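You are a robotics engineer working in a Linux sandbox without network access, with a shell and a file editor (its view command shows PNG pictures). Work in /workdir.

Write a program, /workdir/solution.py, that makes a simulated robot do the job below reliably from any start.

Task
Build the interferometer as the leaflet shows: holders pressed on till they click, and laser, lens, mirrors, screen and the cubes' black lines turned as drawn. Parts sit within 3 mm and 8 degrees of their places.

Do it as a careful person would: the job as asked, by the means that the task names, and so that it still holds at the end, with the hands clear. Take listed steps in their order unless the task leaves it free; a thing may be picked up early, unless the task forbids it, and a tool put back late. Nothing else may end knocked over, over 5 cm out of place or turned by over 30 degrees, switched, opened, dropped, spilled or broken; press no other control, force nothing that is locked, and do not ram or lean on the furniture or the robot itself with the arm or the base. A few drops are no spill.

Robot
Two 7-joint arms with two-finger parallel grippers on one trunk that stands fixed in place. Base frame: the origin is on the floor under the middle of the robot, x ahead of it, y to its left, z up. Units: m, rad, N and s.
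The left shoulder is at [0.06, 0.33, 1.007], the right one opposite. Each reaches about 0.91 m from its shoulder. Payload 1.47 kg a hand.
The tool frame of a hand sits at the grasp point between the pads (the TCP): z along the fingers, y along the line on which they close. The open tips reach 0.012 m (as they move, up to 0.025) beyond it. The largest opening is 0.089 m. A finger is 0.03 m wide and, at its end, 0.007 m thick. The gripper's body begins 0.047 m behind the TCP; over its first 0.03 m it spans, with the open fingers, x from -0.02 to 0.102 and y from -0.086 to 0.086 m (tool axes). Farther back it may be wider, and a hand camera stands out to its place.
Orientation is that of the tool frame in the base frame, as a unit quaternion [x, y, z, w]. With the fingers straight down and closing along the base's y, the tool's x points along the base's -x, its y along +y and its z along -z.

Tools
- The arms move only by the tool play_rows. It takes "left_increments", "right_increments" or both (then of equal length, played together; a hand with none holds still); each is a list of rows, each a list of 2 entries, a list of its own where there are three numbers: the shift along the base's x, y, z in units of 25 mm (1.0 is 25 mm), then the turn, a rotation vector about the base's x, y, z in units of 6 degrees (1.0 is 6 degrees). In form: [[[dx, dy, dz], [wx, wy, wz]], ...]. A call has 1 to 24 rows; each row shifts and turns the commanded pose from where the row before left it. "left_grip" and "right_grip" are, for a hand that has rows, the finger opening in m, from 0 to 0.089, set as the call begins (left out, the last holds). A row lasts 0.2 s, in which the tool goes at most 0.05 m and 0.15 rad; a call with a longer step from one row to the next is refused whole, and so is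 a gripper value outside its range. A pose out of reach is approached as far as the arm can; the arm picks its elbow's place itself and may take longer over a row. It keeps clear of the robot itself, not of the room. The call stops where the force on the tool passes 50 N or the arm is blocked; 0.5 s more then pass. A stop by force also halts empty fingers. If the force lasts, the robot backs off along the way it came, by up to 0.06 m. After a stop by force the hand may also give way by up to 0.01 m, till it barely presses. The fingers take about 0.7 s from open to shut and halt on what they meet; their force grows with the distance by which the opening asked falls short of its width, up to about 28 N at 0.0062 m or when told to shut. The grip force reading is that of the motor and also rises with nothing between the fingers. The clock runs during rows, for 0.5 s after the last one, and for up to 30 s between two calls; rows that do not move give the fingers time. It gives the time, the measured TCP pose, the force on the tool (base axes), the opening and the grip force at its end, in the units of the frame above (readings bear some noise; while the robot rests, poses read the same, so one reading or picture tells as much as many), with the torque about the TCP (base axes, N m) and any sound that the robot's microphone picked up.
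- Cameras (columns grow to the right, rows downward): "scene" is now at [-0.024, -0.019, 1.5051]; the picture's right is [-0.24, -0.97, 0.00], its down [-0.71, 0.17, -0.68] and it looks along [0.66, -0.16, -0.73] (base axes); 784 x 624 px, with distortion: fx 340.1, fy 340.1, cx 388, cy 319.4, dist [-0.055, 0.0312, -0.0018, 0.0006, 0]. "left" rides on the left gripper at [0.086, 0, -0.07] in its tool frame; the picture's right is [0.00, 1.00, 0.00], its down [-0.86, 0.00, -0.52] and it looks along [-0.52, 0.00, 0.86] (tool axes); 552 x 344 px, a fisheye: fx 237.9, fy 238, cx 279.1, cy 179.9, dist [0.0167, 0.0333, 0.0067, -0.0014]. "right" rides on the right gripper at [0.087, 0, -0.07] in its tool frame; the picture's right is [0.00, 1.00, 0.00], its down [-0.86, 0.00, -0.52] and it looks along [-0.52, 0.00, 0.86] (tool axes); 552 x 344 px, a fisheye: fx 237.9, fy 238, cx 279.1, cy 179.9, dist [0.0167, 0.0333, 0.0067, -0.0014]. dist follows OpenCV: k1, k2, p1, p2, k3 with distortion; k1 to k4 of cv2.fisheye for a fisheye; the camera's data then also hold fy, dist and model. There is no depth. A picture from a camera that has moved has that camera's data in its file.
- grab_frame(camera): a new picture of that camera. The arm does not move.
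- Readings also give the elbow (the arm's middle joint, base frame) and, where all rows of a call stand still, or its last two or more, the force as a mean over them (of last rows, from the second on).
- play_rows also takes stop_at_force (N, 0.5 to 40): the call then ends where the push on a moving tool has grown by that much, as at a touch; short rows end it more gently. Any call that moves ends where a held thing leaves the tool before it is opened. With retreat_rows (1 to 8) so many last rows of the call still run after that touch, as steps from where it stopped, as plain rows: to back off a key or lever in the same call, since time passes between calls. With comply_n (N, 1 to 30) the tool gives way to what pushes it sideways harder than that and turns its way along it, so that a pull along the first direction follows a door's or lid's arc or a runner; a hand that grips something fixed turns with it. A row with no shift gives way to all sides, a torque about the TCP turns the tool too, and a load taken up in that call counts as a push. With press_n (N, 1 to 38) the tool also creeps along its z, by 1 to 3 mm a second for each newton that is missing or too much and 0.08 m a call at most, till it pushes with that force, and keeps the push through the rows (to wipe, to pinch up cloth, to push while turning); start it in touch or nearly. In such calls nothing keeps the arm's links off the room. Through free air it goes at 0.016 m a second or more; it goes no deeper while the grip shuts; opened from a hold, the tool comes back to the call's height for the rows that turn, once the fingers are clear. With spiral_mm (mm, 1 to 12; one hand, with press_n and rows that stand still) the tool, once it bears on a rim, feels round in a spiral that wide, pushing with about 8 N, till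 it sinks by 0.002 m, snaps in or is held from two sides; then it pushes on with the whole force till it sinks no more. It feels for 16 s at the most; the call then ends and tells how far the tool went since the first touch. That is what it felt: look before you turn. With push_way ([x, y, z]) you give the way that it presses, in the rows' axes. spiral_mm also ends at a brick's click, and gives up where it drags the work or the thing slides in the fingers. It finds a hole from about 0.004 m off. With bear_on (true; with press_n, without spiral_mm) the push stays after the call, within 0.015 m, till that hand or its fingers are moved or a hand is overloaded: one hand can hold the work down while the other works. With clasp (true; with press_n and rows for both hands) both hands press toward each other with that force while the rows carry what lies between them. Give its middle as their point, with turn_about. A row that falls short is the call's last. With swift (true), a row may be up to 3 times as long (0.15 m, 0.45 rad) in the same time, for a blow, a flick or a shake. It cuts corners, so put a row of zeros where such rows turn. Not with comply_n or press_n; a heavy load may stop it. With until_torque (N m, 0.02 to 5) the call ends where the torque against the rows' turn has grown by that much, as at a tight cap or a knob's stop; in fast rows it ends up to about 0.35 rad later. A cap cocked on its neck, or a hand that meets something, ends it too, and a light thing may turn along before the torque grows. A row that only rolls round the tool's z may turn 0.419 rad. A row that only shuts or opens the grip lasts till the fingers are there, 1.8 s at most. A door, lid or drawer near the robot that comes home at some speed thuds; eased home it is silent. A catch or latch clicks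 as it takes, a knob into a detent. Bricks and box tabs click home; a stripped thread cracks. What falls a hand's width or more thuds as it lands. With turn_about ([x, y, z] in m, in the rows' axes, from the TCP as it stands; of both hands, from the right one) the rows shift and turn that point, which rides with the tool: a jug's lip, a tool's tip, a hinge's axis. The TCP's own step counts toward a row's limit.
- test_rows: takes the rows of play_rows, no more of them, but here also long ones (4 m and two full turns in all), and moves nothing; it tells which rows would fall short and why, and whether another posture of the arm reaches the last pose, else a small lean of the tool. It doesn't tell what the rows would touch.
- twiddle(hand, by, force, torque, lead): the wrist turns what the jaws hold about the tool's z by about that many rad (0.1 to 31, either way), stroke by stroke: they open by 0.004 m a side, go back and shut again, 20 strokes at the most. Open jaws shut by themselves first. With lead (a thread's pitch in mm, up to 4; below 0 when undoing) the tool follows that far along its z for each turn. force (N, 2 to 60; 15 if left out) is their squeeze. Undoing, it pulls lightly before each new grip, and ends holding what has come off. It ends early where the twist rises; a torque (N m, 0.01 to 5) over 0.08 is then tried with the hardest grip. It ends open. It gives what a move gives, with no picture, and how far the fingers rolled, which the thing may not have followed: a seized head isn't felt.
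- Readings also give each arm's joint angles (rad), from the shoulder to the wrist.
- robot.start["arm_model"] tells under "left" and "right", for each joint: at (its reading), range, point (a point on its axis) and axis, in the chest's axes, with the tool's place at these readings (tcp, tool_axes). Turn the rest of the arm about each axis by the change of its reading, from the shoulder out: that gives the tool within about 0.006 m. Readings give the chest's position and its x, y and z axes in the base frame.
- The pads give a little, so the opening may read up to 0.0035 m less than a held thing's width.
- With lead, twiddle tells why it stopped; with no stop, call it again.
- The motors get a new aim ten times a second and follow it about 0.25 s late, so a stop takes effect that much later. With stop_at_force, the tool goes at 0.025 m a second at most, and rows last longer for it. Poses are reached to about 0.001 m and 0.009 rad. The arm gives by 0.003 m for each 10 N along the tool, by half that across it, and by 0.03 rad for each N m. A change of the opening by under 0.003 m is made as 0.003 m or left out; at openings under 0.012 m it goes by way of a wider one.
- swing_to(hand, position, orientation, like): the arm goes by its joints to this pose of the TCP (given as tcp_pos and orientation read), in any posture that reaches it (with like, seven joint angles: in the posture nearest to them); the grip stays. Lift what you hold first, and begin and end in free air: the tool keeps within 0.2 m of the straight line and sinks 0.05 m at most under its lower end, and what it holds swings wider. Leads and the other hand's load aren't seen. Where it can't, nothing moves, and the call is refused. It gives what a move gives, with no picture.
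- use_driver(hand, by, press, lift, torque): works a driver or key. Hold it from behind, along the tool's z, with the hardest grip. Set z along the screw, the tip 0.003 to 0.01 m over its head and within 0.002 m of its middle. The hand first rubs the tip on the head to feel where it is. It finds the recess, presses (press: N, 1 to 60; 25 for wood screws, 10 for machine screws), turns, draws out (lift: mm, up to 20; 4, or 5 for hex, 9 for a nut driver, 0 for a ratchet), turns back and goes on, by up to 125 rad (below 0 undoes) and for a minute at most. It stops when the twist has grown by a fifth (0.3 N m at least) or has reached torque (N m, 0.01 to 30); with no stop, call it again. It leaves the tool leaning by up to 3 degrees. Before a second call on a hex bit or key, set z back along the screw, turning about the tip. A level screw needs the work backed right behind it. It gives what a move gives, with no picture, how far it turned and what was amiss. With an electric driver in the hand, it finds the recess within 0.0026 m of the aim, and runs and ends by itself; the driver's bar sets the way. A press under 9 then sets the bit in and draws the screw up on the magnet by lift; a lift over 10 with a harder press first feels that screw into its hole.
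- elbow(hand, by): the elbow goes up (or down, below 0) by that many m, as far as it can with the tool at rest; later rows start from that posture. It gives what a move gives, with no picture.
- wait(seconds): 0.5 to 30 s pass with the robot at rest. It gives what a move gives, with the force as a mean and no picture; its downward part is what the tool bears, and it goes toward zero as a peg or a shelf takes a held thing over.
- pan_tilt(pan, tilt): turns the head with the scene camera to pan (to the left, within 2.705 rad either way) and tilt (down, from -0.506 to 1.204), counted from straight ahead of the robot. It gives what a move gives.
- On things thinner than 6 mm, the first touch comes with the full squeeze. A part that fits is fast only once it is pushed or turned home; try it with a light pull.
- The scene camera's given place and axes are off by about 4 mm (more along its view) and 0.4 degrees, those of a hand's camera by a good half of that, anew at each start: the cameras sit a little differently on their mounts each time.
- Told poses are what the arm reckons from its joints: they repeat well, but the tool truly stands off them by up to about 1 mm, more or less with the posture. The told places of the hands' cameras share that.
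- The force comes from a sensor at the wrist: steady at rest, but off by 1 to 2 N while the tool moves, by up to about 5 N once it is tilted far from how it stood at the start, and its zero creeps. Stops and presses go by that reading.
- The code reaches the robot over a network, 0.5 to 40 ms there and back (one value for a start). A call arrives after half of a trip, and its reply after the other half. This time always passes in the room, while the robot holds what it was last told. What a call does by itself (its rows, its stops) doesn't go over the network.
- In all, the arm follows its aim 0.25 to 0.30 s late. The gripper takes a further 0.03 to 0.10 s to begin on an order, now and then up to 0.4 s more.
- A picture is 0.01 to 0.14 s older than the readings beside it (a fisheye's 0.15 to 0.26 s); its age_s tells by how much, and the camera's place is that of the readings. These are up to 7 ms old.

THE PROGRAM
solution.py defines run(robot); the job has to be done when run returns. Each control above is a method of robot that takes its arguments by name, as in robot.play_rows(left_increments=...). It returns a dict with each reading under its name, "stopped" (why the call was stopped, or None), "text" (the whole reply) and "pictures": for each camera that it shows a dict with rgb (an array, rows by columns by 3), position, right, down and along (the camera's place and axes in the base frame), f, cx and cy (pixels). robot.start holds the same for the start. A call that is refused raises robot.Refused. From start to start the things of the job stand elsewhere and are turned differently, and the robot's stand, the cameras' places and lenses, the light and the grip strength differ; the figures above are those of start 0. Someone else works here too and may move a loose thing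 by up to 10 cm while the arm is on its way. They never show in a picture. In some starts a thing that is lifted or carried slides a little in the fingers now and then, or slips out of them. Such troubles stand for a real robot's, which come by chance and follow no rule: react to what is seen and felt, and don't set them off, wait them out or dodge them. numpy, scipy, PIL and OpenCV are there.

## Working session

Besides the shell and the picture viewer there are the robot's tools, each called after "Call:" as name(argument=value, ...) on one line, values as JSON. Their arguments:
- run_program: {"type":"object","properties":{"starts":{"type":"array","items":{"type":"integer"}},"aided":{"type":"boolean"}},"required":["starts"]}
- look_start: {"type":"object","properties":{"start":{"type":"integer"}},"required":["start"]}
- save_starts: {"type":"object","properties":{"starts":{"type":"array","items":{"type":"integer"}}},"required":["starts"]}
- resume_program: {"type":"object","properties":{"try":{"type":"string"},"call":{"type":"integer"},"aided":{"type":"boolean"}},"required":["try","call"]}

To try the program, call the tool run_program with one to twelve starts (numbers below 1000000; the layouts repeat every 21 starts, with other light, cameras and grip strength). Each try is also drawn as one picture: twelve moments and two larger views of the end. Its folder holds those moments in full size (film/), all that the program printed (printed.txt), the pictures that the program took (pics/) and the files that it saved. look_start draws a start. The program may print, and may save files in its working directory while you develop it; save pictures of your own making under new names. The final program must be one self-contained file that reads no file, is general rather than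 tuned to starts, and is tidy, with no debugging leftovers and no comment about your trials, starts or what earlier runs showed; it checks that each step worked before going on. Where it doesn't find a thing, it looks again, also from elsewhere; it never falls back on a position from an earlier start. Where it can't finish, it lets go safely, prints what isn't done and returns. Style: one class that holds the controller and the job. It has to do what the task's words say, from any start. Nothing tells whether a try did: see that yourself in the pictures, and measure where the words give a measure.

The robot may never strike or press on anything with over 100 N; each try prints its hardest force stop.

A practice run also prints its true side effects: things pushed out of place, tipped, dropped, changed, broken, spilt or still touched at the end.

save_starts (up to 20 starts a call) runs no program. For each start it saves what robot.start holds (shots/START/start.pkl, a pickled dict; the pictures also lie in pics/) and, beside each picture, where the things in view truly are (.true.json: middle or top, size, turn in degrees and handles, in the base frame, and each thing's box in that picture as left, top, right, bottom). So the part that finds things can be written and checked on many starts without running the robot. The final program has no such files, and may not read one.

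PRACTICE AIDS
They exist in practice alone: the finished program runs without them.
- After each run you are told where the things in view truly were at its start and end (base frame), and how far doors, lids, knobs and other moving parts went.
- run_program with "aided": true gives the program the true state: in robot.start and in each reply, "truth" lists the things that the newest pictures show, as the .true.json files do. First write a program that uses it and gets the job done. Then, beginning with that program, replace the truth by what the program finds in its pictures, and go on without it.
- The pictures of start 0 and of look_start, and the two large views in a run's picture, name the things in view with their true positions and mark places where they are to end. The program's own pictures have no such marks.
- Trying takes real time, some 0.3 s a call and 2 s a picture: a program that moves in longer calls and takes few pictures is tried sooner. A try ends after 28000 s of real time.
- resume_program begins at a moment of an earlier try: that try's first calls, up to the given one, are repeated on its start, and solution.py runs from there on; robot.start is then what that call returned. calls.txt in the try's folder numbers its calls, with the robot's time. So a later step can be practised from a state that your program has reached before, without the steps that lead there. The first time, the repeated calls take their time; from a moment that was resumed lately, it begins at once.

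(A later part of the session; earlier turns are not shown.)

```bash
cd /workdir && sed -n 348,358p dev/p1.py; cat dev/p2.py dev/p2b.py
```

```text
def corners_of(boxes):
    """The corners of a box or of several, as rows."""
    return boxes[..., list(np.ndindex(2, 2, 2)), [0, 1, 2]].reshape(-1, 3)


def hand_boxes(opening):
    return np.vstack([finger_boxes(opening), BODY_BOXES])


def moved_planes(pose, planes):


# ---------------------------------------------------------------- things on the table

# How many mm and degrees a part may be off, along and about x, y and z.
RESTING, SEATED, LEANING = (6, 6, 0.5, 0.3, 0.3, 8), (0.7, 0.7, 3, 0.5, 0.5, 8), (4, 4, 4, 5, 5, 5)
QUARTER_TURNS = Rotation.create_group('O').as_rotvec()
WORKSPACE = np.stack(np.broadcast_arrays(
    np.arange(0.38, 1.06, 3 * MM)[:, None], np.arange(-0.85, 0.35, 3 * MM), 0.0), -1)


def colour_map(views, bounds, level):
    """How well the views agree on a colour, over the workspace at a level."""
    points = WORKSPACE + level * Z
    total, count = np.zeros((2,) + points.shape[:-1])
    for view in views:
        pixels = project(view, points)
        clear = sample(view.open, pixels)
        total += clear * has_colour(sample(view.tint, pixels), bounds)
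        count += clear
    return total / np.maximum(count, min(len(views), 2))


def large_patches(mask):
    """The places of the workspace that lie in large connected patches of a mask."""
    _, labels, stats, _ = cv2.connectedComponentsWithStats(np.uint8(mask))
    return np.float32(WORKSPACE[(labels > 0) & (stats[labels, cv2.CC_STAT_AREA] > 600)][:, :2])


def bench_outline(views, level):
    top = colour_map(views, BENCH_COLOUR, level)
    return cv2.convexHull(large_patches(cv2.blur(top, (3, 3)) > 0.5))


def leaflet_points(views, board, level):
    """Points on the leaflet, which leans back from the long white edge behind the board."""
    behind = put(inverse(board), WORKSPACE)[..., 1] > BOARD_SIZE[1] / 2 + 0.03
    paper = large_patches(behind & (colour_map(views, WHITE, level) > 0.4))
    if not len(paper):
        return np.zeros((0, 3))
    corners = cv2.approxPolyDP(cv2.convexHull(paper), 0.008, True)[:, 0]
    sides, back = np.roll(corners, -1, 0) - corners, board[:3, 1]
    front = np.argmax(np.abs(sides @ board[:2, 0]) - 2 * (corners + sides / 2) @ back[:2])
    edge = corners[front] + np.linspace(-0.03, 1.03, 50)[:, None] * sides[front]
    rise = np.arange(0, 0.3, 0.01)[:, None, None] * (Z + 0.25 * back)
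    return (np.c_[edge, np.full(len(edge), level)] + rise).reshape(-1, 3)


def colour_peaks(views, bounds, level):
    """Places on a level where a patch of a colour shows, the clearest first."""
    match = cv2.GaussianBlur(colour_map(views, bounds, level), (0, 0), 1.3)
    peaks = match > np.maximum(0.3, 0.6 * maximum_filter(match, 7))
    return spread_out(WORKSPACE[peaks][np.argsort(-match[peaks])] + level * Z, 0.018)


def colour_clouds(views, bounds, floor):
    """The places over a floor that lie amid a patch of a colour in all views, the clearest first."""
    levels = floor + np.arange(4, 110, 8) * MM
    match = np.array([cv2.GaussianBlur(colour_map(views, bounds, z), (0, 0), 3) for z in levels])
    amid = match > np.maximum(0.15, 0.88 * maximum_filter(match.max(0), 11))
    return (WORKSPACE + levels[:, None, None, None] * Z)[amid][np.argsort(-match[amid])]


def spun(model, pose, angles):
    """A part's pose, turned about the vertical by each of some angles in degrees."""
    return [turned(pose, put(pose, model.middle), angle * DEG * Z) for angle in angles]


def locate(model, pose, views, things, reach, swing, spread=RESTING):
    """The score and pose of the best match within `reach` and `swing` degrees of a pose."""
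    rim = pose[2, 3] + model.sink if model in RACKED and is_standing(pose) else 0.0
    views = [aimed(view, things, put(pose, model.middle), rim) for view in views]
    if abs(pose[2, 2]) > 0.99:
        swing = min(swing, 180 / model.ways) if model.ways else 0
    poses = spun(model, pose, np.arange(-swing, swing + 1, 10))
    score, pose = best_match(model, poses, views, reach)
    if score < 0.2:
        return score, pose
    pose = best_match(model, spun(model, pose, (-5, -2.5, 0, 2.5, 5)), views, 2 * MM)[1]
    pose = fit_part(model, pose, views, spread)
    return likeness(model, pose, views)[0], pose


def rough_likeness(model, places, turns, views, blur):
    """The likeness for many places of a part's middle and turns of it, whatever may hide it."""
    def mean(which, values, weights):
        return (np.bincount(which, values * weights, len(places))
                / (np.bincount(which, weights, len(places)) + 1e-6))

    def pixels_of(which, points):
        arms = np.einsum('nij,nj->ni', matrices[which], points - model.middle)
        return project(view, places[which] + arms)

    def values_at(image, pixels):
        columns, rows = np.clip(pixels + 0.5, 0, np.array(image.shape[1::-1]) - 1).astype(int).T
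        return image[rows, columns]

    edges, spots, matrices, total = model.edges[::3], model.spots[::2], turns.as_matrix(), 0
    for view in views:
        sight = unit(turns.inv().apply(view.pose[:3, 3] - places))
        one, other = sight @ edges[:, 6:9].T > 0, sight @ edges[:, 9:12].T > 0
        which, shown = np.nonzero(np.where(edges[:, 12] > 0, one != other, one | other))
        pixels = pixels_of(which, edges[shown, :3])
        run = pixels_of(which, edges[shown, :3] + edges[shown, 3:6]) - pixels
        (x, y), grain = unit(run).T, values_at(cv2.GaussianBlur(view.grain, (0, 0), blur), pixels)
        edge = mean(which, (y * y - x * x) * grain[:, 0] - 2 * x * y * grain[:, 1], norm(run))
        areas = sight @ spots[:, 3:6].T * spots[:, 6]
        which, shown = np.nonzero(areas > 0)
        colour = has_colour(values_at(view.tint, pixels_of(which, spots[shown, :3])), spots[shown, 7:])
        total += np.sqrt(np.maximum(edge, 0.01)) * mean(which, colour, np.sqrt(areas[areas > 0]))
    return total


def guess_poses(model, places, floor, views, chance):
    """Likely poses of a part that may lie anyhow over a floor, with its middle near some places.

    Of many guesses, the better ones are varied and compared again, ever more finely.
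    """
    def over_floor(places, turns):
        depths = (turns.as_matrix()[:, 2] @ (model.middle - model.corners).T).max(1)
        return np.c_[places[:, :2], np.maximum(places[:, 2], floor + depths - MM)]

    count = 6000
    rests = Rotation.from_matrix(chance.choice(model.rests, count)[:, :3, :3])
    leans = chance.normal(size=(count, 3)) * chance.choice([0, 10, 30], (count, 1)) * DEG
    spins = chance.uniform(0, 2 * np.pi, (count, 1)) * Z
    turns = Rotation.from_rotvec(spins) * Rotation.from_rotvec(leans) * rests
    places = over_floor(chance.choice(places, count), turns)
    scores = rough_likeness(model, places, turns, views, 4)
    for count, blur in ((240, 3.5), (120, 3), (80, 2.5), (60, 2), (40, 1.5), (30, 1), (20, 0.7)):
        best = np.repeat(np.argsort(-scores)[:count], 24)
        change = chance.normal(size=(len(best), 6)) * blur
        change[::24] = 0
        turns = Rotation.from_rotvec(change[:, 3:] * 2.5 * DEG) * turns[best]
        places = over_floor(places[best] + change[:, :3] * MM, turns)
        scores = rough_likeness(model, places, turns, views, blur)
        best = scores.reshape(count, 24).argmax(1) + 24 * np.arange(count)
        places, turns, scores = places[best], turns[best], scores[best]
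    return [pose_of(*guess) @ pose_of(-model.middle) for guess in zip(places, turns.as_rotvec())]


def locate_anyhow(model, places, floor, views, things, chance):
    """The pose of the best match near some places, for a part that may lie anyhow."""
    def flips(pose):
        return [pose @ turned(np.eye(4), model.middle, turn) for turn in QUARTER_TURNS]

    def merit(pose):
        length = sum(outline(view, pose, showing(model, pose, view)[0])[2].sum() for view in sights)
        return likeness(model, pose, sights)[0] * length ** 0.3 * (1 + 0.003 * pose[2, 2])

    def is_possible(pose):
        return put(pose, model.corners)[:, 2].min() > floor - 6 * MM

    sights, guesses = [aimed(view, things, places.mean(0)) for view in views], []
    for _ in range(3):
        guesses += guess_poses(model, places, floor, views, chance)
        pose = max((fit_part(model, guess, sights, LEANING) for guess in guesses), key=merit)
        places, guesses = [put(pose, model.middle)], list(filter(is_possible, flips(pose)))
        if likeness(model, pose, sights)[0] < 0.7 * LIKE:
            break
    return max(guesses, key=merit, default=pose)


def credit(model, pose, views, things):
    """A match's likeness, lessened where much of it would be hidden or inside other things.

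    The screen is so plain that it resembles many a thing, and has to match all the better.
    """
    sights = [aimed(view, things, put(pose, model.middle)) for view in views]
    shown = np.mean([showing(model, pose, view)[2] for view in sights])
    spots = model.spots[model.spots[:, 2] >= model.sink * is_standing(pose), :3]
    spots, inside = put(pose, spots), False
    for thing in things:
        planes = moved_planes(thing.pose, thing.kind.planes)
        inside |= (planes[..., :3] @ spots.T < planes[..., 3:] - 2 * MM).all(1).any(0)
    score = likeness(model, pose, sights)[0] ** (2.5 if model is SCREEN else 1)
    return score * min(1, shown / 0.6) * max(0, 1 - 5 * np.mean(inside))


def best_of(matches):
    return max(matches, key=lambda match: match[0], default=(0, None))


def masked(view, bench, things):
    """The view, with some things and all that is beyond the table's points counted as covered."""
    mask, pixels = np.zeros_like(view.open), project(view, bench)
    patches = [(pixels[norm(pixels - view.centre) < 400], 1)]
    for pixels, value in patches + [(project(view, points_of([thing])), 0) for thing in things]:
        if len(pixels):
            cv2.fillConvexPoly(mask, cv2.convexHull(np.int32(pixels)), value)
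    return changed(view, open=view.open * mask)


def search_parts(model, views, floor, things, allowed):
    """What looks like a kind of part standing on a floor at allowed places, the best first."""
    def free(place, others):
        return allowed(place) and all(
            norm((place - other.pose[:3, 3])[:2]) > 0.028 for other in others)

    def hindrance(view):
        around = project(view, peak + 0.025 * np.array([0 * X, X, Y, -X, -Y]))
        return norm(view.pose[:3, 3] - peak) / (sample(view.open, around).mean() ** 2 + 0.01)

    found = []
    for peak in colour_peaks(views, model.colour, floor + model.contact[2]):
        if free(peak, things):
            best = sorted(views, key=hindrance)[:3]
            score, pose = locate(model, upright((*peak[:2], floor), 0), best, things, 0.014, 180)
            found.append(Record(kind=model, pose=pose, score=score, step=None))
    kept = []
    for part in sorted(found, key=lambda part: -part.score):
        if part.score > LIKE and free(part.pose[:3, 3], things + kept):
            kept.append(part)
    return kept


def points_of(things):
    return np.vstack([np.zeros((0, 3))] + [put(t.pose, t.kind.edges[:, :3]) for t in things])


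def settled(part):
    """A part's pose, made quite upright if it stands."""
    if not is_standing(part.pose):
        return part.pose
    contact = part.kind.contact
    return upright(put(part.pose, contact), yaw_of(part.pose)) @ pose_of(-contact)


# ---------------------------------------------------------------- the arm

UPPER_ARM, FOREARM, FOREARM_SLANT = 0.2977, 0.3512, 12.75 * DEG
WRIST_BACK, WRIST_ASIDE, FULL_STRETCH = 0.2468, 0.076, 0.64
PAD_SPOTS = lattice(np.arange(-14, 15) * MM, np.r_[1:6, 6:17:2] * MM).T[:2]
LEANS = np.array([hand_pose(0 * Z, 0, lean * DEG) for lean in range(0, 360, 6)])


def posture(shoulder, hand):
    """With the elbow up: the wrist's distance from the shoulder, its bend and its roll."""
    fingers = hand[:3, 2]
    flange = hand[:3, 3] - WRIST_BACK * fingers - shoulder
    forearm = unit(flange * [1, 1, 0])
    for _ in range(4):
        aside = unit(forearm - (forearm @ fingers) * fingers)
        wrist = flange - WRIST_ASIDE * aside
        stretch, line = norm(wrist), unit(wrist)
        dip = FOREARM_SLANT + np.arccos(min(
            (stretch ** 2 + FOREARM ** 2 - UPPER_ARM ** 2) / (2 * stretch * FOREARM), 1))
        forearm = np.cos(dip) * line + np.sin(dip) * unit(line[2] * line - Z)
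    bend = np.arccos(forearm @ fingers) * np.sign(aside[:2] @ flange[:2])
    return stretch, bend, np.arctan2(aside @ hand[:3, 1], aside @ hand[:3, 0])


def strain(shoulder, hand):
    """How awkward a pose is for the arm: 0 is easy, infinite is out of the question."""
    stretch, bend, roll = posture(shoulder, hand)
    if stretch > FULL_STRETCH or bend < 10 * DEG or abs(roll) > 160 * DEG:
        return np.inf
    return (max(0, stretch - 0.620) / 0.01 + max(0, 28 - bend / DEG) / 6
            + (abs(roll) / np.pi) ** 2)


def clearance(hand, opening, points):
    """The least gap between the hand and some points, as it comes straight down to a pose."""
    points = points[(norm(points - hand[:3, 3]) < 0.3) & (points[:, 2] > hand[2, 3] - 0.045)]
    boxes = hand_boxes(opening)
    local = put(inverse(hand), np.vstack([points - drop * Z for drop in (0, 0.012, 0.03, 0.055)]))
    local = local[(np.abs(local - [0.03, 0, -0.14]) < [0.09, 0.11, 0.18]).all(1)]
    beyond = np.abs(local[:, None] - boxes.mean(1)) - (boxes[:, 1] - boxes[:, 0]) / 2
    return norm(np.maximum(beyond, 0)).min(initial=1.0)


def by_cost(options, *tolls):
    """The options that can be afforded, the cheapest first, with some tolls added to their cost.

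    A toll is a function of an option, and is only worked out where it matters.
    """
    queue = sorted((option.cost, i, 0) for i, option in enumerate(options))
    while queue and queue[0][0] < np.inf:
        cost, i, paid = heapq.heappop(queue)
        if paid < len(tolls):
            heapq.heappush(queue, (cost + tolls[paid](options[i]), i, paid + 1))
        else:
            yield changed(options[i], cost=cost)


def holds_at(hand, width, cost):
    """The holds with the hand at a pose in a part's frame: opening amply, or just enough."""
    return [Record(hand=hand, width=width, opening=width + play, cost=cost + more, stopover=None)
            for play, more in ((14 * MM, 0), (7 * MM, 3)) if width + play < 0.089]


def grasps(model):
    """The holds on a standing part, with the pads on its contact point."""
    holds = []
    for lean in np.arange(0, 46, 2.5) * DEG:
        past = (model.contact[2] - model.tips - 15 * MM * np.sin(lean)) / np.cos(lean)
        for heading, width in model.grips:
            hand = hand_pose(model.contact, heading, lean) @ pose_of((past - tip_length(width)) * Z)
            holds += holds_at(hand, width, lean / (8 * DEG))
    return holds


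def pad_places(handle, hand, rests):
    """Shifts a hand at a part's handle so that the pads cover that, and nothing wider.

    rests tells for each pose of the part how far below the handle the fingers may reach. Gives
    poses of the hand in the part's frame, each with how far within the pads the handle then is:
    the best of all, the best with the fingers kept high, and that with them kept to either side.
    """
    (x, past), width = PAD_SPOTS, handle.width
    margins, low = np.minimum(15 * MM - np.abs(x), past) - 0.01 * np.abs(x), False
    for pose, depth in rests:
        aside, across, along = -(pose @ hand)[2, :3]
        reach = x * aside + past * along + 15 * MM * abs(aside)
        margins[reach + (width / 2 + 7 * MM) * abs(across) > min(depth, 17 * MM)] = 0
        low |= reach > 5 * MM
    wider = put(inverse(hand), handle.wider)[..., None]
    margins[((np.abs(wider[:, 0] - x) < 17.5 * MM) & (wider[:, 2] < past + 2.5 * MM)).any(0)] = 0
    best = {np.argmax(margins * choice) for choice in (1, ~low, x > 9 * MM, x < -9 * MM)}
    return [(hand @ pose_of((x[i], 0, past[i] - tip_length(width))), margins[i])
            for i in best if margins[i] > 0]


def pinches(model, poses, floor_under, exact):
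    """The holds with which the hand comes from above at each of some poses of a part."""
    holds, ups = [], np.array(poses)[:, 2]
    for handle in (handle for handle in model.handles if handle.exact or not exact):
        places = (poses @ handle.pose)[:, :3, 3]
        rests = list(zip(poses, places[:, 2] - floor_under(places) - 0.3 * MM))
        doubt = 30 * norm(handle.pose[:3, 3] - model.middle) + 2 * (not handle.exact)
        for hand in handle.pose @ LEANS:
            _, across, along, _ = (ups @ hand).T
            if along.max() < -0.4 and np.abs(across).max() < 0.72:
                cost = doubt + 6 * sum(1 + along + np.abs(across))
                for pose, margin in pad_places(handle, hand, rests):
                    holds += holds_at(pose, handle.width, cost + 6 * MM / margin)
    return holds


def touches(part):
    """The holds, of no width, in which the tips of the shut fingers rest on top of a part."""
    spots = put(part.pose, part.kind.spots[part.kind.spots[:, 3:6] @ part.pose[2, :3] > 0.55, :3])
    spots = spots[spots[:, 2] > spots[:, 2].max() - 3 * MM]
    middle, holds = put(part.pose, part.kind.middle), []
    for spot in spread_out(spots[np.argsort(norm(spots - middle))], 0.015):
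        for heading, lean, _ in lattice(range(0, 360, 15), range(-18, 67, 6)) * DEG:
            hand = hand_pose(spot, heading, lean) @ pose_of((15 * MM * np.sign(lean), 0, -tip_length(0)))
            holds.append(Record(hand=inverse(part.pose) @ hand, width=0, opening=MM,
                                cost=3 * abs(lean) + 50 * norm(spot - middle)))
    return holds


def one_of_each_turn(holds, field):
    """The holds, without those in which a pose is turned as in an earlier one."""
    turns = []
    for hold in holds:
        turn = getattr(hold, field)[:3, :3]
        if not any(np.allclose(turn, other) for other in turns):
            turns.append(turn)
            yield hold


def within_reach(shoulder, hand):
    """The pose, drawn toward the shoulder if it is too far out."""
    inward = unit((shoulder - hand[:3, 3] + WRIST_BACK * hand[:3, 2]) * [1, 1, 0])
    return shifted(hand, 1.1 * max(0, posture(shoulder, hand)[0] - FULL_STRETCH) * inward)


def path_between(start, goal, shoulder, stride, sweep=0.13):
    """Poses in short steps from one to another, turning about z the way that the wrist allows."""
    ahead = np.arctan2(*((start + goal)[:3, 3] / 2 - shoulder)[1::-1])
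    spin = wrap(heading_of(goal) - ahead) - wrap(heading_of(start) - ahead)
    tilt, shift = turn_of(upright(0 * Z, -spin) @ goal @ inverse(start)), (goal - start)[:3, 3]
    count = int(np.ceil(max(norm(shift) / stride, (np.hypot(spin, norm(tilt))
                                                   + abs(tilt[2])) / sweep, 1e-6)))
    return [upright(start[:3, 3] + share * shift, share * spin) @ pose_of(turn=share * tilt)
            @ shifted(start, -start[:3, 3]) for share in np.arange(1, count + 1) / count]


def row_between(start, goal):
    return [((goal - start)[:3, 3] / 0.025).round(6).tolist(),
            (turn_of(goal @ inverse(start)) / (6 * DEG)).round(6).tolist()]
```

```bash
cd /workdir && sed -n 1,430p dev/p3.py
```

```text
# ---------------------------------------------------------------- the job

REST = [[0.0, 0.0, 0.0], [0.0, 0.0, 0.0]]
TRIES = 30  # at most, for one entry of the leaflet
MISSES = 15  # at most, without a good grip between them
STOPOVER_COST = 8
HOME = hand_pose((0.66, -0.27, 1.05), 0, 20 * DEG)
OVERVIEW = [(-0.25, 0.02), (-0.03, -0.15), (0.28, -0.08), (0.24, 0.1)]  # in the board's frame


class Builder:
    """Drives the robot and builds the interferometer. A step that fails raises RuntimeError."""

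    def __init__(self, robot):
        self.robot = robot
        self.reading = robot.start
        self.shoulder = np.add(robot.start['arm_model']['right']['point'][1],
                               robot.start['chest position'])
        self.aim = self.hand()
        self.tare = np.zeros(3)
        self.mount_error = np.eye(4)
        self.level = BENCH_HEIGHT
        self.board = self.bench = None
        self.leaflet = np.zeros((0, 3))
        self.parts, self.sockets, self.lost = [], [], []
        self.held = self.hold = self.grip = None
        self.misses = 0
        self.chance = np.random.default_rng(0)

    # ------------------------------------------------------------ moving

    def hand(self, side='right'):
        turn = Rotation.from_quat(self.reading[side + '_orientation']).as_rotvec()
        return pose_of(self.reading[side + '_tcp_pos'], turn)

    def force(self):
        return np.array(self.reading['right_force']) - self.tare

    def bearing(self, place):
        return np.arctan2(*(place - self.shoulder)[1::-1])

    def move(self, *goals, stride=0.04, opening=None, touch=None, rests=1):
        """Takes the hand through some poses. Tells whether it got there without a stop."""
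        poses = [self.aim]
        for goal in goals:
            for pose in path_between(poses[-1], goal, self.shoulder, stride):
                poses += path_between(poses[-1], within_reach(self.shoulder, pose), self.shoulder,
                                      0.048, 0.145)
            poses.append(poses[-1])
        poses = poses[:-1] + poses[-1:] * rests
        options = {'right_grip': float(opening)} if opening and not self.held else {}
        if touch:
            options['stop_at_force'] = touch
        for first in range(0, len(poses) - 1, 24):
            batch = poses[first:first + 25]
            self.reading = self.robot.play_rows(
                right_increments=list(map(row_between, batch, batch[1:])), **options)
            self.aim = batch[-1]
            if self.reading['stopped'] or not (is_near(self.aim, self.hand(), gap=0.015)
                                               or norm(self.force()) > 8):
                self.aim = self.hand()
                return False
        return True

    def go(self, *goals, **how):
        """A move through free air, which has to arrive."""
        if not self.move(*goals, **how):
            raise RuntimeError(self.reading['stopped'] or 'the arm fell short')
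        error = inverse(self.aim) @ self.hand()
        share = 0.5 if norm(error[:3, 3]) < 2.5 * MM else 0.9
        self.aim = self.aim @ pose_of(share * error[:3, 3], share * turn_of(error))

    def go_exactly(self, goal, tolerance=0.8 * MM, **how):
        for _ in range(3):
            error = inverse(goal) @ self.hand()
            if norm(error[:3, 3]) > tolerance or norm(turn_of(error)) > tolerance / 0.1:
                self.go(goal, **how)

    def set_fingers(self, opening):
        self.reading = self.robot.play_rows(
            right_increments=[REST] * 3, right_grip=float(min(opening, 0.089)))

    def others(self, part=None):
        return [other for other in self.parts if other is not part and other is not self.held]

    def raised(self, hand, lowest):
        """A pose over the hand's at which something, now at the height `lowest`, clears all."""
        tops = [part.pose[2, 3] + part.kind.height * max(0, part.pose[2, 2]) for part in self.others()]
        return shifted(hand, max(0, max(tops + [self.level + 0.085]) + 0.015 - lowest) * Z)

    def lowest(self, hand):
        """The lowest height of the hand at a pose, with what it holds."""
        points = corners_of(hand_boxes(0.03))
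        if self.held:
            points = np.vstack([points, put(self.grip, self.held.kind.corners)])
        return put(hand, points)[:, 2].min()

    def clear(self, hand):
        """A pose over the hand's at which the hand and what it holds are above all things."""
        return self.raised(hand, self.lowest(hand))

    def swing_home(self):
        """Swings the arm to a pose high over the table, with its elbow up."""
        self.reading = self.robot.swing_to(
            hand='right', position=HOME[:3, 3].tolist(), like=[0, 0, 0, 1.6, 0, 1.3, 0],
            orientation=Rotation.from_matrix(HOME[:3, :3]).as_quat().tolist())
        self.aim = self.hand()

    def unwind(self):
        """Gets the arm out of a twisted posture, well above the table."""
        self.move(shifted(self.aim, (HOME - self.aim)[2, 3] * Z), stride=0.025)
        if self.hand()[2, 3] > HOME[2, 3] - 0.05:
            self.swing_home()

    def travel(self, goal, **how):
        """Up, across and down to a pose. A hand that leans far straightens up for the way."""
        if not self.held and np.abs(self.reading['right_joint angles'])[[2, 4]].max() > 80 * DEG:
            self.unwind()
        ends = [self.aim, goal]
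        way = [self.clear(end) for end in ends]
        if max(end[2, 2] for end in ends) > -np.cos(47 * DEG):
            way[1:1] = [self.clear(hand_pose(end[:3, 3], heading_of(end))) for end in way]
        way = [pose for pose in way if not any(np.allclose(pose, end, atol=MM) for end in ends)]
        self.go(*way, goal, rests=3, **how)
        self.tare = np.array(self.reading['right_force'])

    def ease(self):
        """Takes the push off the hand, which stays where it is."""
        for _ in range(3):
            if norm(self.force()) > 3:
                self.move(self.hand(), stride=0.006)

    # ------------------------------------------------------------ looking

    def look(self):
        """A view from where the hand is. It also follows the board, where that shows."""
        picture = self.robot.grab_frame(camera='right')['pictures']['right']
        view = make_view(picture, self.hand(), self.reading['right_width'], self.mount_error)
        top, view.board, yaws = self.level + BOARD_THICKNESS, None, np.arange(-180, 180, 2.5) * DEG
        if self.board is not None:
            view.board = fit_board(view, upright((*self.board[:2, 3], top), yaw_of(self.board)))
            yaws = yaws[np.abs(wrap(yaws - yaw_of(self.board))) < 45 * DEG]
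        if view.board is None:
            view.board = fit_board(view, search_board(view, top, yaws), (9 * MM, 7 * MM, 5 * MM))
        if view.board is not None:
            self.set_board(view.board)
        return view

    def set_board(self, board):
        for part in self.parts:
            if part.step:
                part.pose = board @ inverse(self.board) @ part.pose
        self.board = board

    def look_at(self, place, distance=0.27, swing=0.0, slant=False):
        """A view of a place from above or aslant, with the hand turned by `swing` from ahead."""
        eye = pose_of(-CAMERA - distance * unit(np.array([-0.6, 0, 0.8] if slant else [-0.3, 0, 0.95])))
        inward, heading = unit((self.shoulder - place) * [1, 1, 0]), self.bearing(place) + swing
        stands = [Record(cost=30 * back + lean / 100,
                         hand=self.clear(hand_pose(place + back * inward, heading, lean * DEG) @ eye))
                  for back in np.arange(0, 0.4, 0.02) for lean in range(0 if slant else 10, 46, 5)]
        stand = next(by_cost(stands, lambda stand: min(strain(self.shoulder, stand.hand), 99),
                             lambda stand: 99 * (clearance(stand.hand, 0.089, self.leaflet) < 0.03)))
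        self.travel(stand.hand, opening=0.089)
        return self.look()

    def look_around(self, place):
        """Close views of a place, aslant from three sides and from above."""
        side = np.sign(wrap(heading_of(self.aim) - self.bearing(place))) or 1
        offset = self.chance.uniform(-25, 25)
        return [self.look_at(place, 0.19, (side * swing + offset) * DEG, slant)
                for swing, slant in ((115, True), (50, False), (0, True), (-115, True))]

    def on_board(self, x, y, z=0.0):
        return put(self.board, np.array([x, y, z]))

    def find_board(self):
        """Finds the board from high above. Gives the view that shows it."""
        for aside in (0, 0.17, -0.15):
            self.travel(shifted(HOME, aside * Y), opening=0.089)
            view = self.look()
            if view.board is not None:
                return view
        raise RuntimeError('the board was not found')

    def calibrate(self):
        """Measures how the camera sits on the hand, by the board's dots and a touch of its top."""
        views = [self.find_board()]
        board = upright(self.board[:3, 3], yaw_of(self.board))
        for swing in (-100, 100, 0):
            hand = hand_pose(put(board, np.array([0, -0.05, 0.16])),
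                             yaw_of(board) + (90 + swing) * DEG)
            self.go(hand, rests=3)
            views.append(self.look())
        if any(view.board is None or norm((view.board - board)[:3, 3]) > 0.015 for view in views):
            raise RuntimeError('the views of the board disagree')
        seen = fit_mount(views, board)[1][2, 3]
        top = shifted(hand, (seen + tip_length(0.02) - hand[2, 3]) * Z)
        self.go(shifted(top, 0.01 * Z), opening=0.02)
        missed = self.move(shifted(top, -0.012 * Z), stride=0.002, touch=3)
        felt = self.hand()[2, 3] - tip_length(0.02)
        self.go(shifted(hand, -0.04 * Z), opening=0.089, rests=3)
        if missed or self.look().board is None or norm((self.board - board)[:3, 3]) > 0.015:
            raise RuntimeError('its top was not felt where it was seen')
        self.mount_error, self.board = fit_mount(views, board, felt)
        self.level = self.board[2, 3] - BOARD_THICKNESS
        for view in views:
            view.pose = view.told @ self.mount_error
        return views

    def is_on_board(self, points, margin=0.0):
        return (np.abs(put(inverse(self.board), points)[..., :2]) < BOARD_SIZE / 2 + margin).all(-1)

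    def bench_margin(self, place):
        """How far a place is within the table's edge."""
        return cv2.pointPolygonTest(self.bench, tuple(map(float, place[:2])), True)

    def floor_under(self, points):
        """The height of the table, the board or a rack's plate under some points."""
        floor = BOARD_THICKNESS * self.is_on_board(points)
        for socket in self.sockets:
            local = (points - socket.pose[:3, 3]) @ socket.pose[:3, :2]
            floor = np.maximum(floor, RACK_FLOOR * (np.abs(local) < -socket.kind.corners[0, :2]).all(-1))
        return self.level + floor

    def loose(self, model):
        return [part for part in self.parts if part.kind is model and not part.step]

    def missing(self, model):
        return (sum(step.kind is model for step in STEPS)
                - sum(part.kind is model for part in self.parts))

    def search(self, model, views):
        """Adds what the views show of a kind's missing parts, standing beside the board."""
        mirrors = np.array([part.pose[:2, 3] for part in self.loose(MIRROR)])

        def allowed(place):
            if model is SCREEN and len(mirrors) and norm(mirrors - place[:2]).min() > 0.13:
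                return False
            return self.bench_margin(place) > 0.008 and not self.is_on_board(place)

        floor = self.level + (RACK_FLOOR if model in RACKED else 0)
        self.parts += search_parts(model, views, floor, self.parts, allowed)[:self.missing(model)]

    def survey(self, views):
        """Looks over the table around the board, from more than one side while parts are missing."""
        for swing in (0, 70 * DEG, -70 * DEG):
            views = views + [self.look_at(self.on_board(*spot), swing=swing) for spot in OVERVIEW]
            if self.bench is None:
                self.bench = bench_outline(views, self.level)
                self.leaflet = leaflet_points(views, self.board, self.level)
            for model in KINDS:
                if self.missing(model):
                    self.search(model, views)
            if not any(self.missing(model) for model in KINDS):
                break
        self.sockets = [self.socket_of(part) for part in self.parts if part.kind in RACKED]

    def socket_of(self, part):
        """The socket in which a part stands. The racks lie about the same way as the board."""
        yaw = yaw_of(self.board) + wrap(yaw_of(part.pose) - yaw_of(self.board), 90 * DEG)
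        return Record(kind=SOCKETS[part.kind.name], pose=upright(part.pose[:3, 3], yaw))

    def lose(self, part):
        """Notes that a part has to be looked for."""
        self.parts = [other for other in self.parts if other is not part]
        self.lost.insert(0, part)

    def free_sockets(self, model):
        """The poses in the racks that would take a kind of part and are empty."""
        return [socket.pose for socket in self.sockets if socket.kind is SOCKETS.get(model.name)
                and not any(norm((p.pose - socket.pose)[:3, 3]) < 0.01 for p in self.others())]

    def match_anyhow(self, model, guesses, views, place, radius):
        """The score and pose of the best match near a place: at some guesses, or lying anyhow."""
        def rated(pose):
            return credit(model, pose, views, things), pose

        things, bench = self.others() + self.sockets, self.bench_spots(0.01, 0)
        cloud = colour_clouds([masked(view, bench, self.others()) for view in views], model.colour,
                              self.level)
        cloud = cloud[norm((cloud - place)[:, :2]) < radius]
        best = best_of(rated(locate(model, guess, views, self.others(), 0.01, 180)[1])
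                       for guess in guesses if norm((put(guess, model.middle) - place)[:2]) < radius)
        for middle in sorted(spread_out(cloud, 0.04), key=lambda point: norm(point - place))[:16]:
            near = cloud[norm(cloud - middle) < 0.04]
            best = best_of([best, rated(locate_anyhow(
                model, near, self.floor_under(near).min(), views, things, self.chance))])
            if best[0] > 2 * LIKE:
                break
        return best

    def examine(self, model, guesses, place):
        """Looks for a part around a place, and again from closer by where it lies off the middle."""
        for radius in (0.16, 0.04):
            score, pose = self.match_anyhow(model, guesses, self.look_around(place), place, radius)
            if score < 0.7 * LIKE or norm((put(pose, model.middle) - place)[:2]) < 0.03:
                break
            guesses, place = [pose], put(pose, model.middle)
        return score, pose

    def bench_spots(self, gap, margin):
        spots = lattice(np.arange(0.38, 1.06, gap), np.arange(-0.85, 0.35, gap)) + self.level * Z
        return spots[[self.bench_margin(spot) > margin for spot in spots]]

    def find(self, step):
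        """Looks for a part that has gone: where it was last seen, then all over the table.

        Now and then, after several misses, it looks on past a match, which may be a false one.
        """
        model, best = step.kind, (LIKE, None)
        lost = [part for part in self.lost if part.kind is model]
        guesses = [part.pose for part in lost] + [self.drawn(step)] + self.free_sockets(model)
        places = [np.array([*middle_of(part)[:2], self.level + 0.02]) for part in lost]
        if not self.loose(model):
            nearest = (places or [self.board[:3, 3]])[0]
            spots = np.array(sorted(self.bench_spots(0.04, 0.06), key=lambda s: norm(s - nearest)))
            places += spread_out(spots, 0.17)[len(places[:1]):]
        for place in places:
            best = best_of([best, self.examine(model, guesses, place)])
            if best[0] > (2.2 if self.misses % 5 == 4 else 1.3) * LIKE:
                break
        if best[1] is not None:
            self.parts.append(Record(kind=model, score=best[0], pose=best[1], step=None))
            found = min(lost, key=lambda part: norm((part.pose - best[1])[:2, 3]), default=None)
            self.lost = [part for part in self.lost if part is not found]
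        elif not self.loose(model):
            self.misses += 3

    # ------------------------------------------------------------ planning

    def stack(self, stud):
        """What has been built on a stud, from the holder up."""
        return sorted((part for part in self.parts if part.step and part.step.stud == stud),
                      key=lambda part: part.pose[2, 3])

    def undone(self):
        return [step for step in STEPS if not any(part.step is step for part in self.parts)]

    def drawn(self, step, spin=0.0):
        """The pose that the leaflet gives to a step's part, turned on by `spin`."""
        height = sum(below.kind.seat for below in STEPS[:STEPS.index(step)]
                     if below.stud == step.stud)
        place = self.on_board(*np.multiply(STUDS[step.stud], MM)) + height * Z
        return upright(place, yaw_of(self.board) + step.turn + spin)

    def obstacles(self, part):
        """Points on all that the hand must keep clear of while it handles a part."""
        rim = np.linspace(-1, 1, 61)[:, None, None] * np.array([X, X, Y, Y]) + [Y, -Y, X, -X]
        edge = put(self.board, rim.reshape(-1, 3) * [*BOARD_SIZE / 2, 0]) - 4 * MM * Z
        racks = points_of(self.sockets)
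        racks = racks[racks[:, 2] > self.level + RACK_FLOOR + 3 * MM]
        return np.vstack([self.leaflet, edge, racks, points_of(self.others(part))])

    def effort(self, pose, hold, points):
        """How hard it is to have a part at a pose with a hold, and to open the fingers there."""
        hand = pose @ hold.hand
        effort = max(strain(self.shoulder, h) for h in (hand, self.raised(hand, pose[2, 3])))
        if effort == np.inf:
            return effort
        corners = corners_of(hand_boxes(hold.opening))
        heights = put(hand, corners)[:, 2] - self.floor_under(put(hand, corners))
        if (heights < np.where(corners[:, 2] < -0.03, 5 * MM, -MM)).any():
            return np.inf
        own = norm((points - pose[:3, 3])[:, :2]) < 0.033
        own &= (points[:, 2] < pose[2, 3] + 0.032) & self.is_seated(pose)
        if clearance(hand, hold.width, points[own]) < 0.8 * MM:
            return np.inf
        gap = clearance(hand, hold.opening, points[~own])
        return np.inf if gap < 2 * MM else effort + (max(0, 12 * MM - gap) / (4 * MM)) ** 2

    def is_seated(self, pose):
        """Whether a part at a pose stands in a rack or on another part."""
        return is_standing(pose) and pose[2, 3] > self.level + 3 * MM

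    def best_spin(self, step, hold, points):
        """Of the turns that look as drawn, the one that is easiest to reach, after its effort."""
        return min((self.effort(self.drawn(step, spin), hold, points), spin)
                   for spin in np.linspace(0, 2 * np.pi, step.kind.ways or 12, endpoint=False))

    def easiest(self, holds, start, points, *tolls):
        """Holds on a part at a pose, the easiest first. After a miss, chance has a say in that."""
        return by_cost(holds, lambda hold: self.chance.uniform(0, self.misses),
                       lambda hold: self.effort(start, hold, points), *tolls)

    def plan_fit(self, step, start, points):
        """The best hold with which a part goes straight to its place, or None."""
        holds = []
        if is_standing(start):
            holds = grasps(step.kind)
        elif step.kind in POSTS:
            holds = pinches(step.kind, (start, self.drawn(step)), self.floor_under, exact=True)
        return next(self.easiest(holds, start, points,
                                 lambda hold: self.best_spin(step, hold, points)[0]), None)

    def free_spots(self, points):
        """Places with room around them, off the table's edge and in easy reach, the best first."""
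        spots = self.bench_spots(0.02, 0.04)
        spots = spots[~self.is_on_board(spots, 0.04)]
        room = KDTree(points[:, :2]).query(spots[:, :2])[0]
        merit = (np.minimum(room, 0.09) + (room > 0.05)
                 + 0.5 * np.minimum([self.bench_margin(spot) for spot in spots], 0.12)
                 - 0.3 * np.abs(norm((spots - self.shoulder)[:, :2]) - 0.52))
        return spread_out(spots[np.argsort(-merit)], 0.08)[:4]

    def resting_places(self, step, points):
        """For each way that a step's part can rest, the poses in which it may be set down."""
        model, spots = step.kind, self.free_spots(points)
        for rest in model.rests:
            places = [shifted(rest, spot - put(rest, model.height / 2 * Z) * [1, 1, 0])
                      for spot in spots]
            if model in POSTS and is_standing(rest):
                sockets = sorted(self.free_sockets(model),
                                 key=lambda pose: norm(pose[:3, 3] - self.shoulder))
                places = [self.drawn(step)] + sockets[:3]
            yield [pose for place in places for angle in range(0, 360, 30)
                   for pose in [turned(place, put(place, model.height / 2 * Z), angle * DEG * Z)]]

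    def stopovers(self, holds, goals, points):
        """For each goal in reach, the best of some holds, with that goal as its stopover."""
        plans = [next(by_cost([changed(hold, stopover=goal) for hold in holds],
                              lambda hold: self.effort(hold.stopover, hold, points)), None)
                 for goal in goals]
        return list(filter(None, plans))

    def plan(self, step, start, points, most=3):
        """The first hold on a part's best way to its place, with so many stopovers at most."""
        @cache
```

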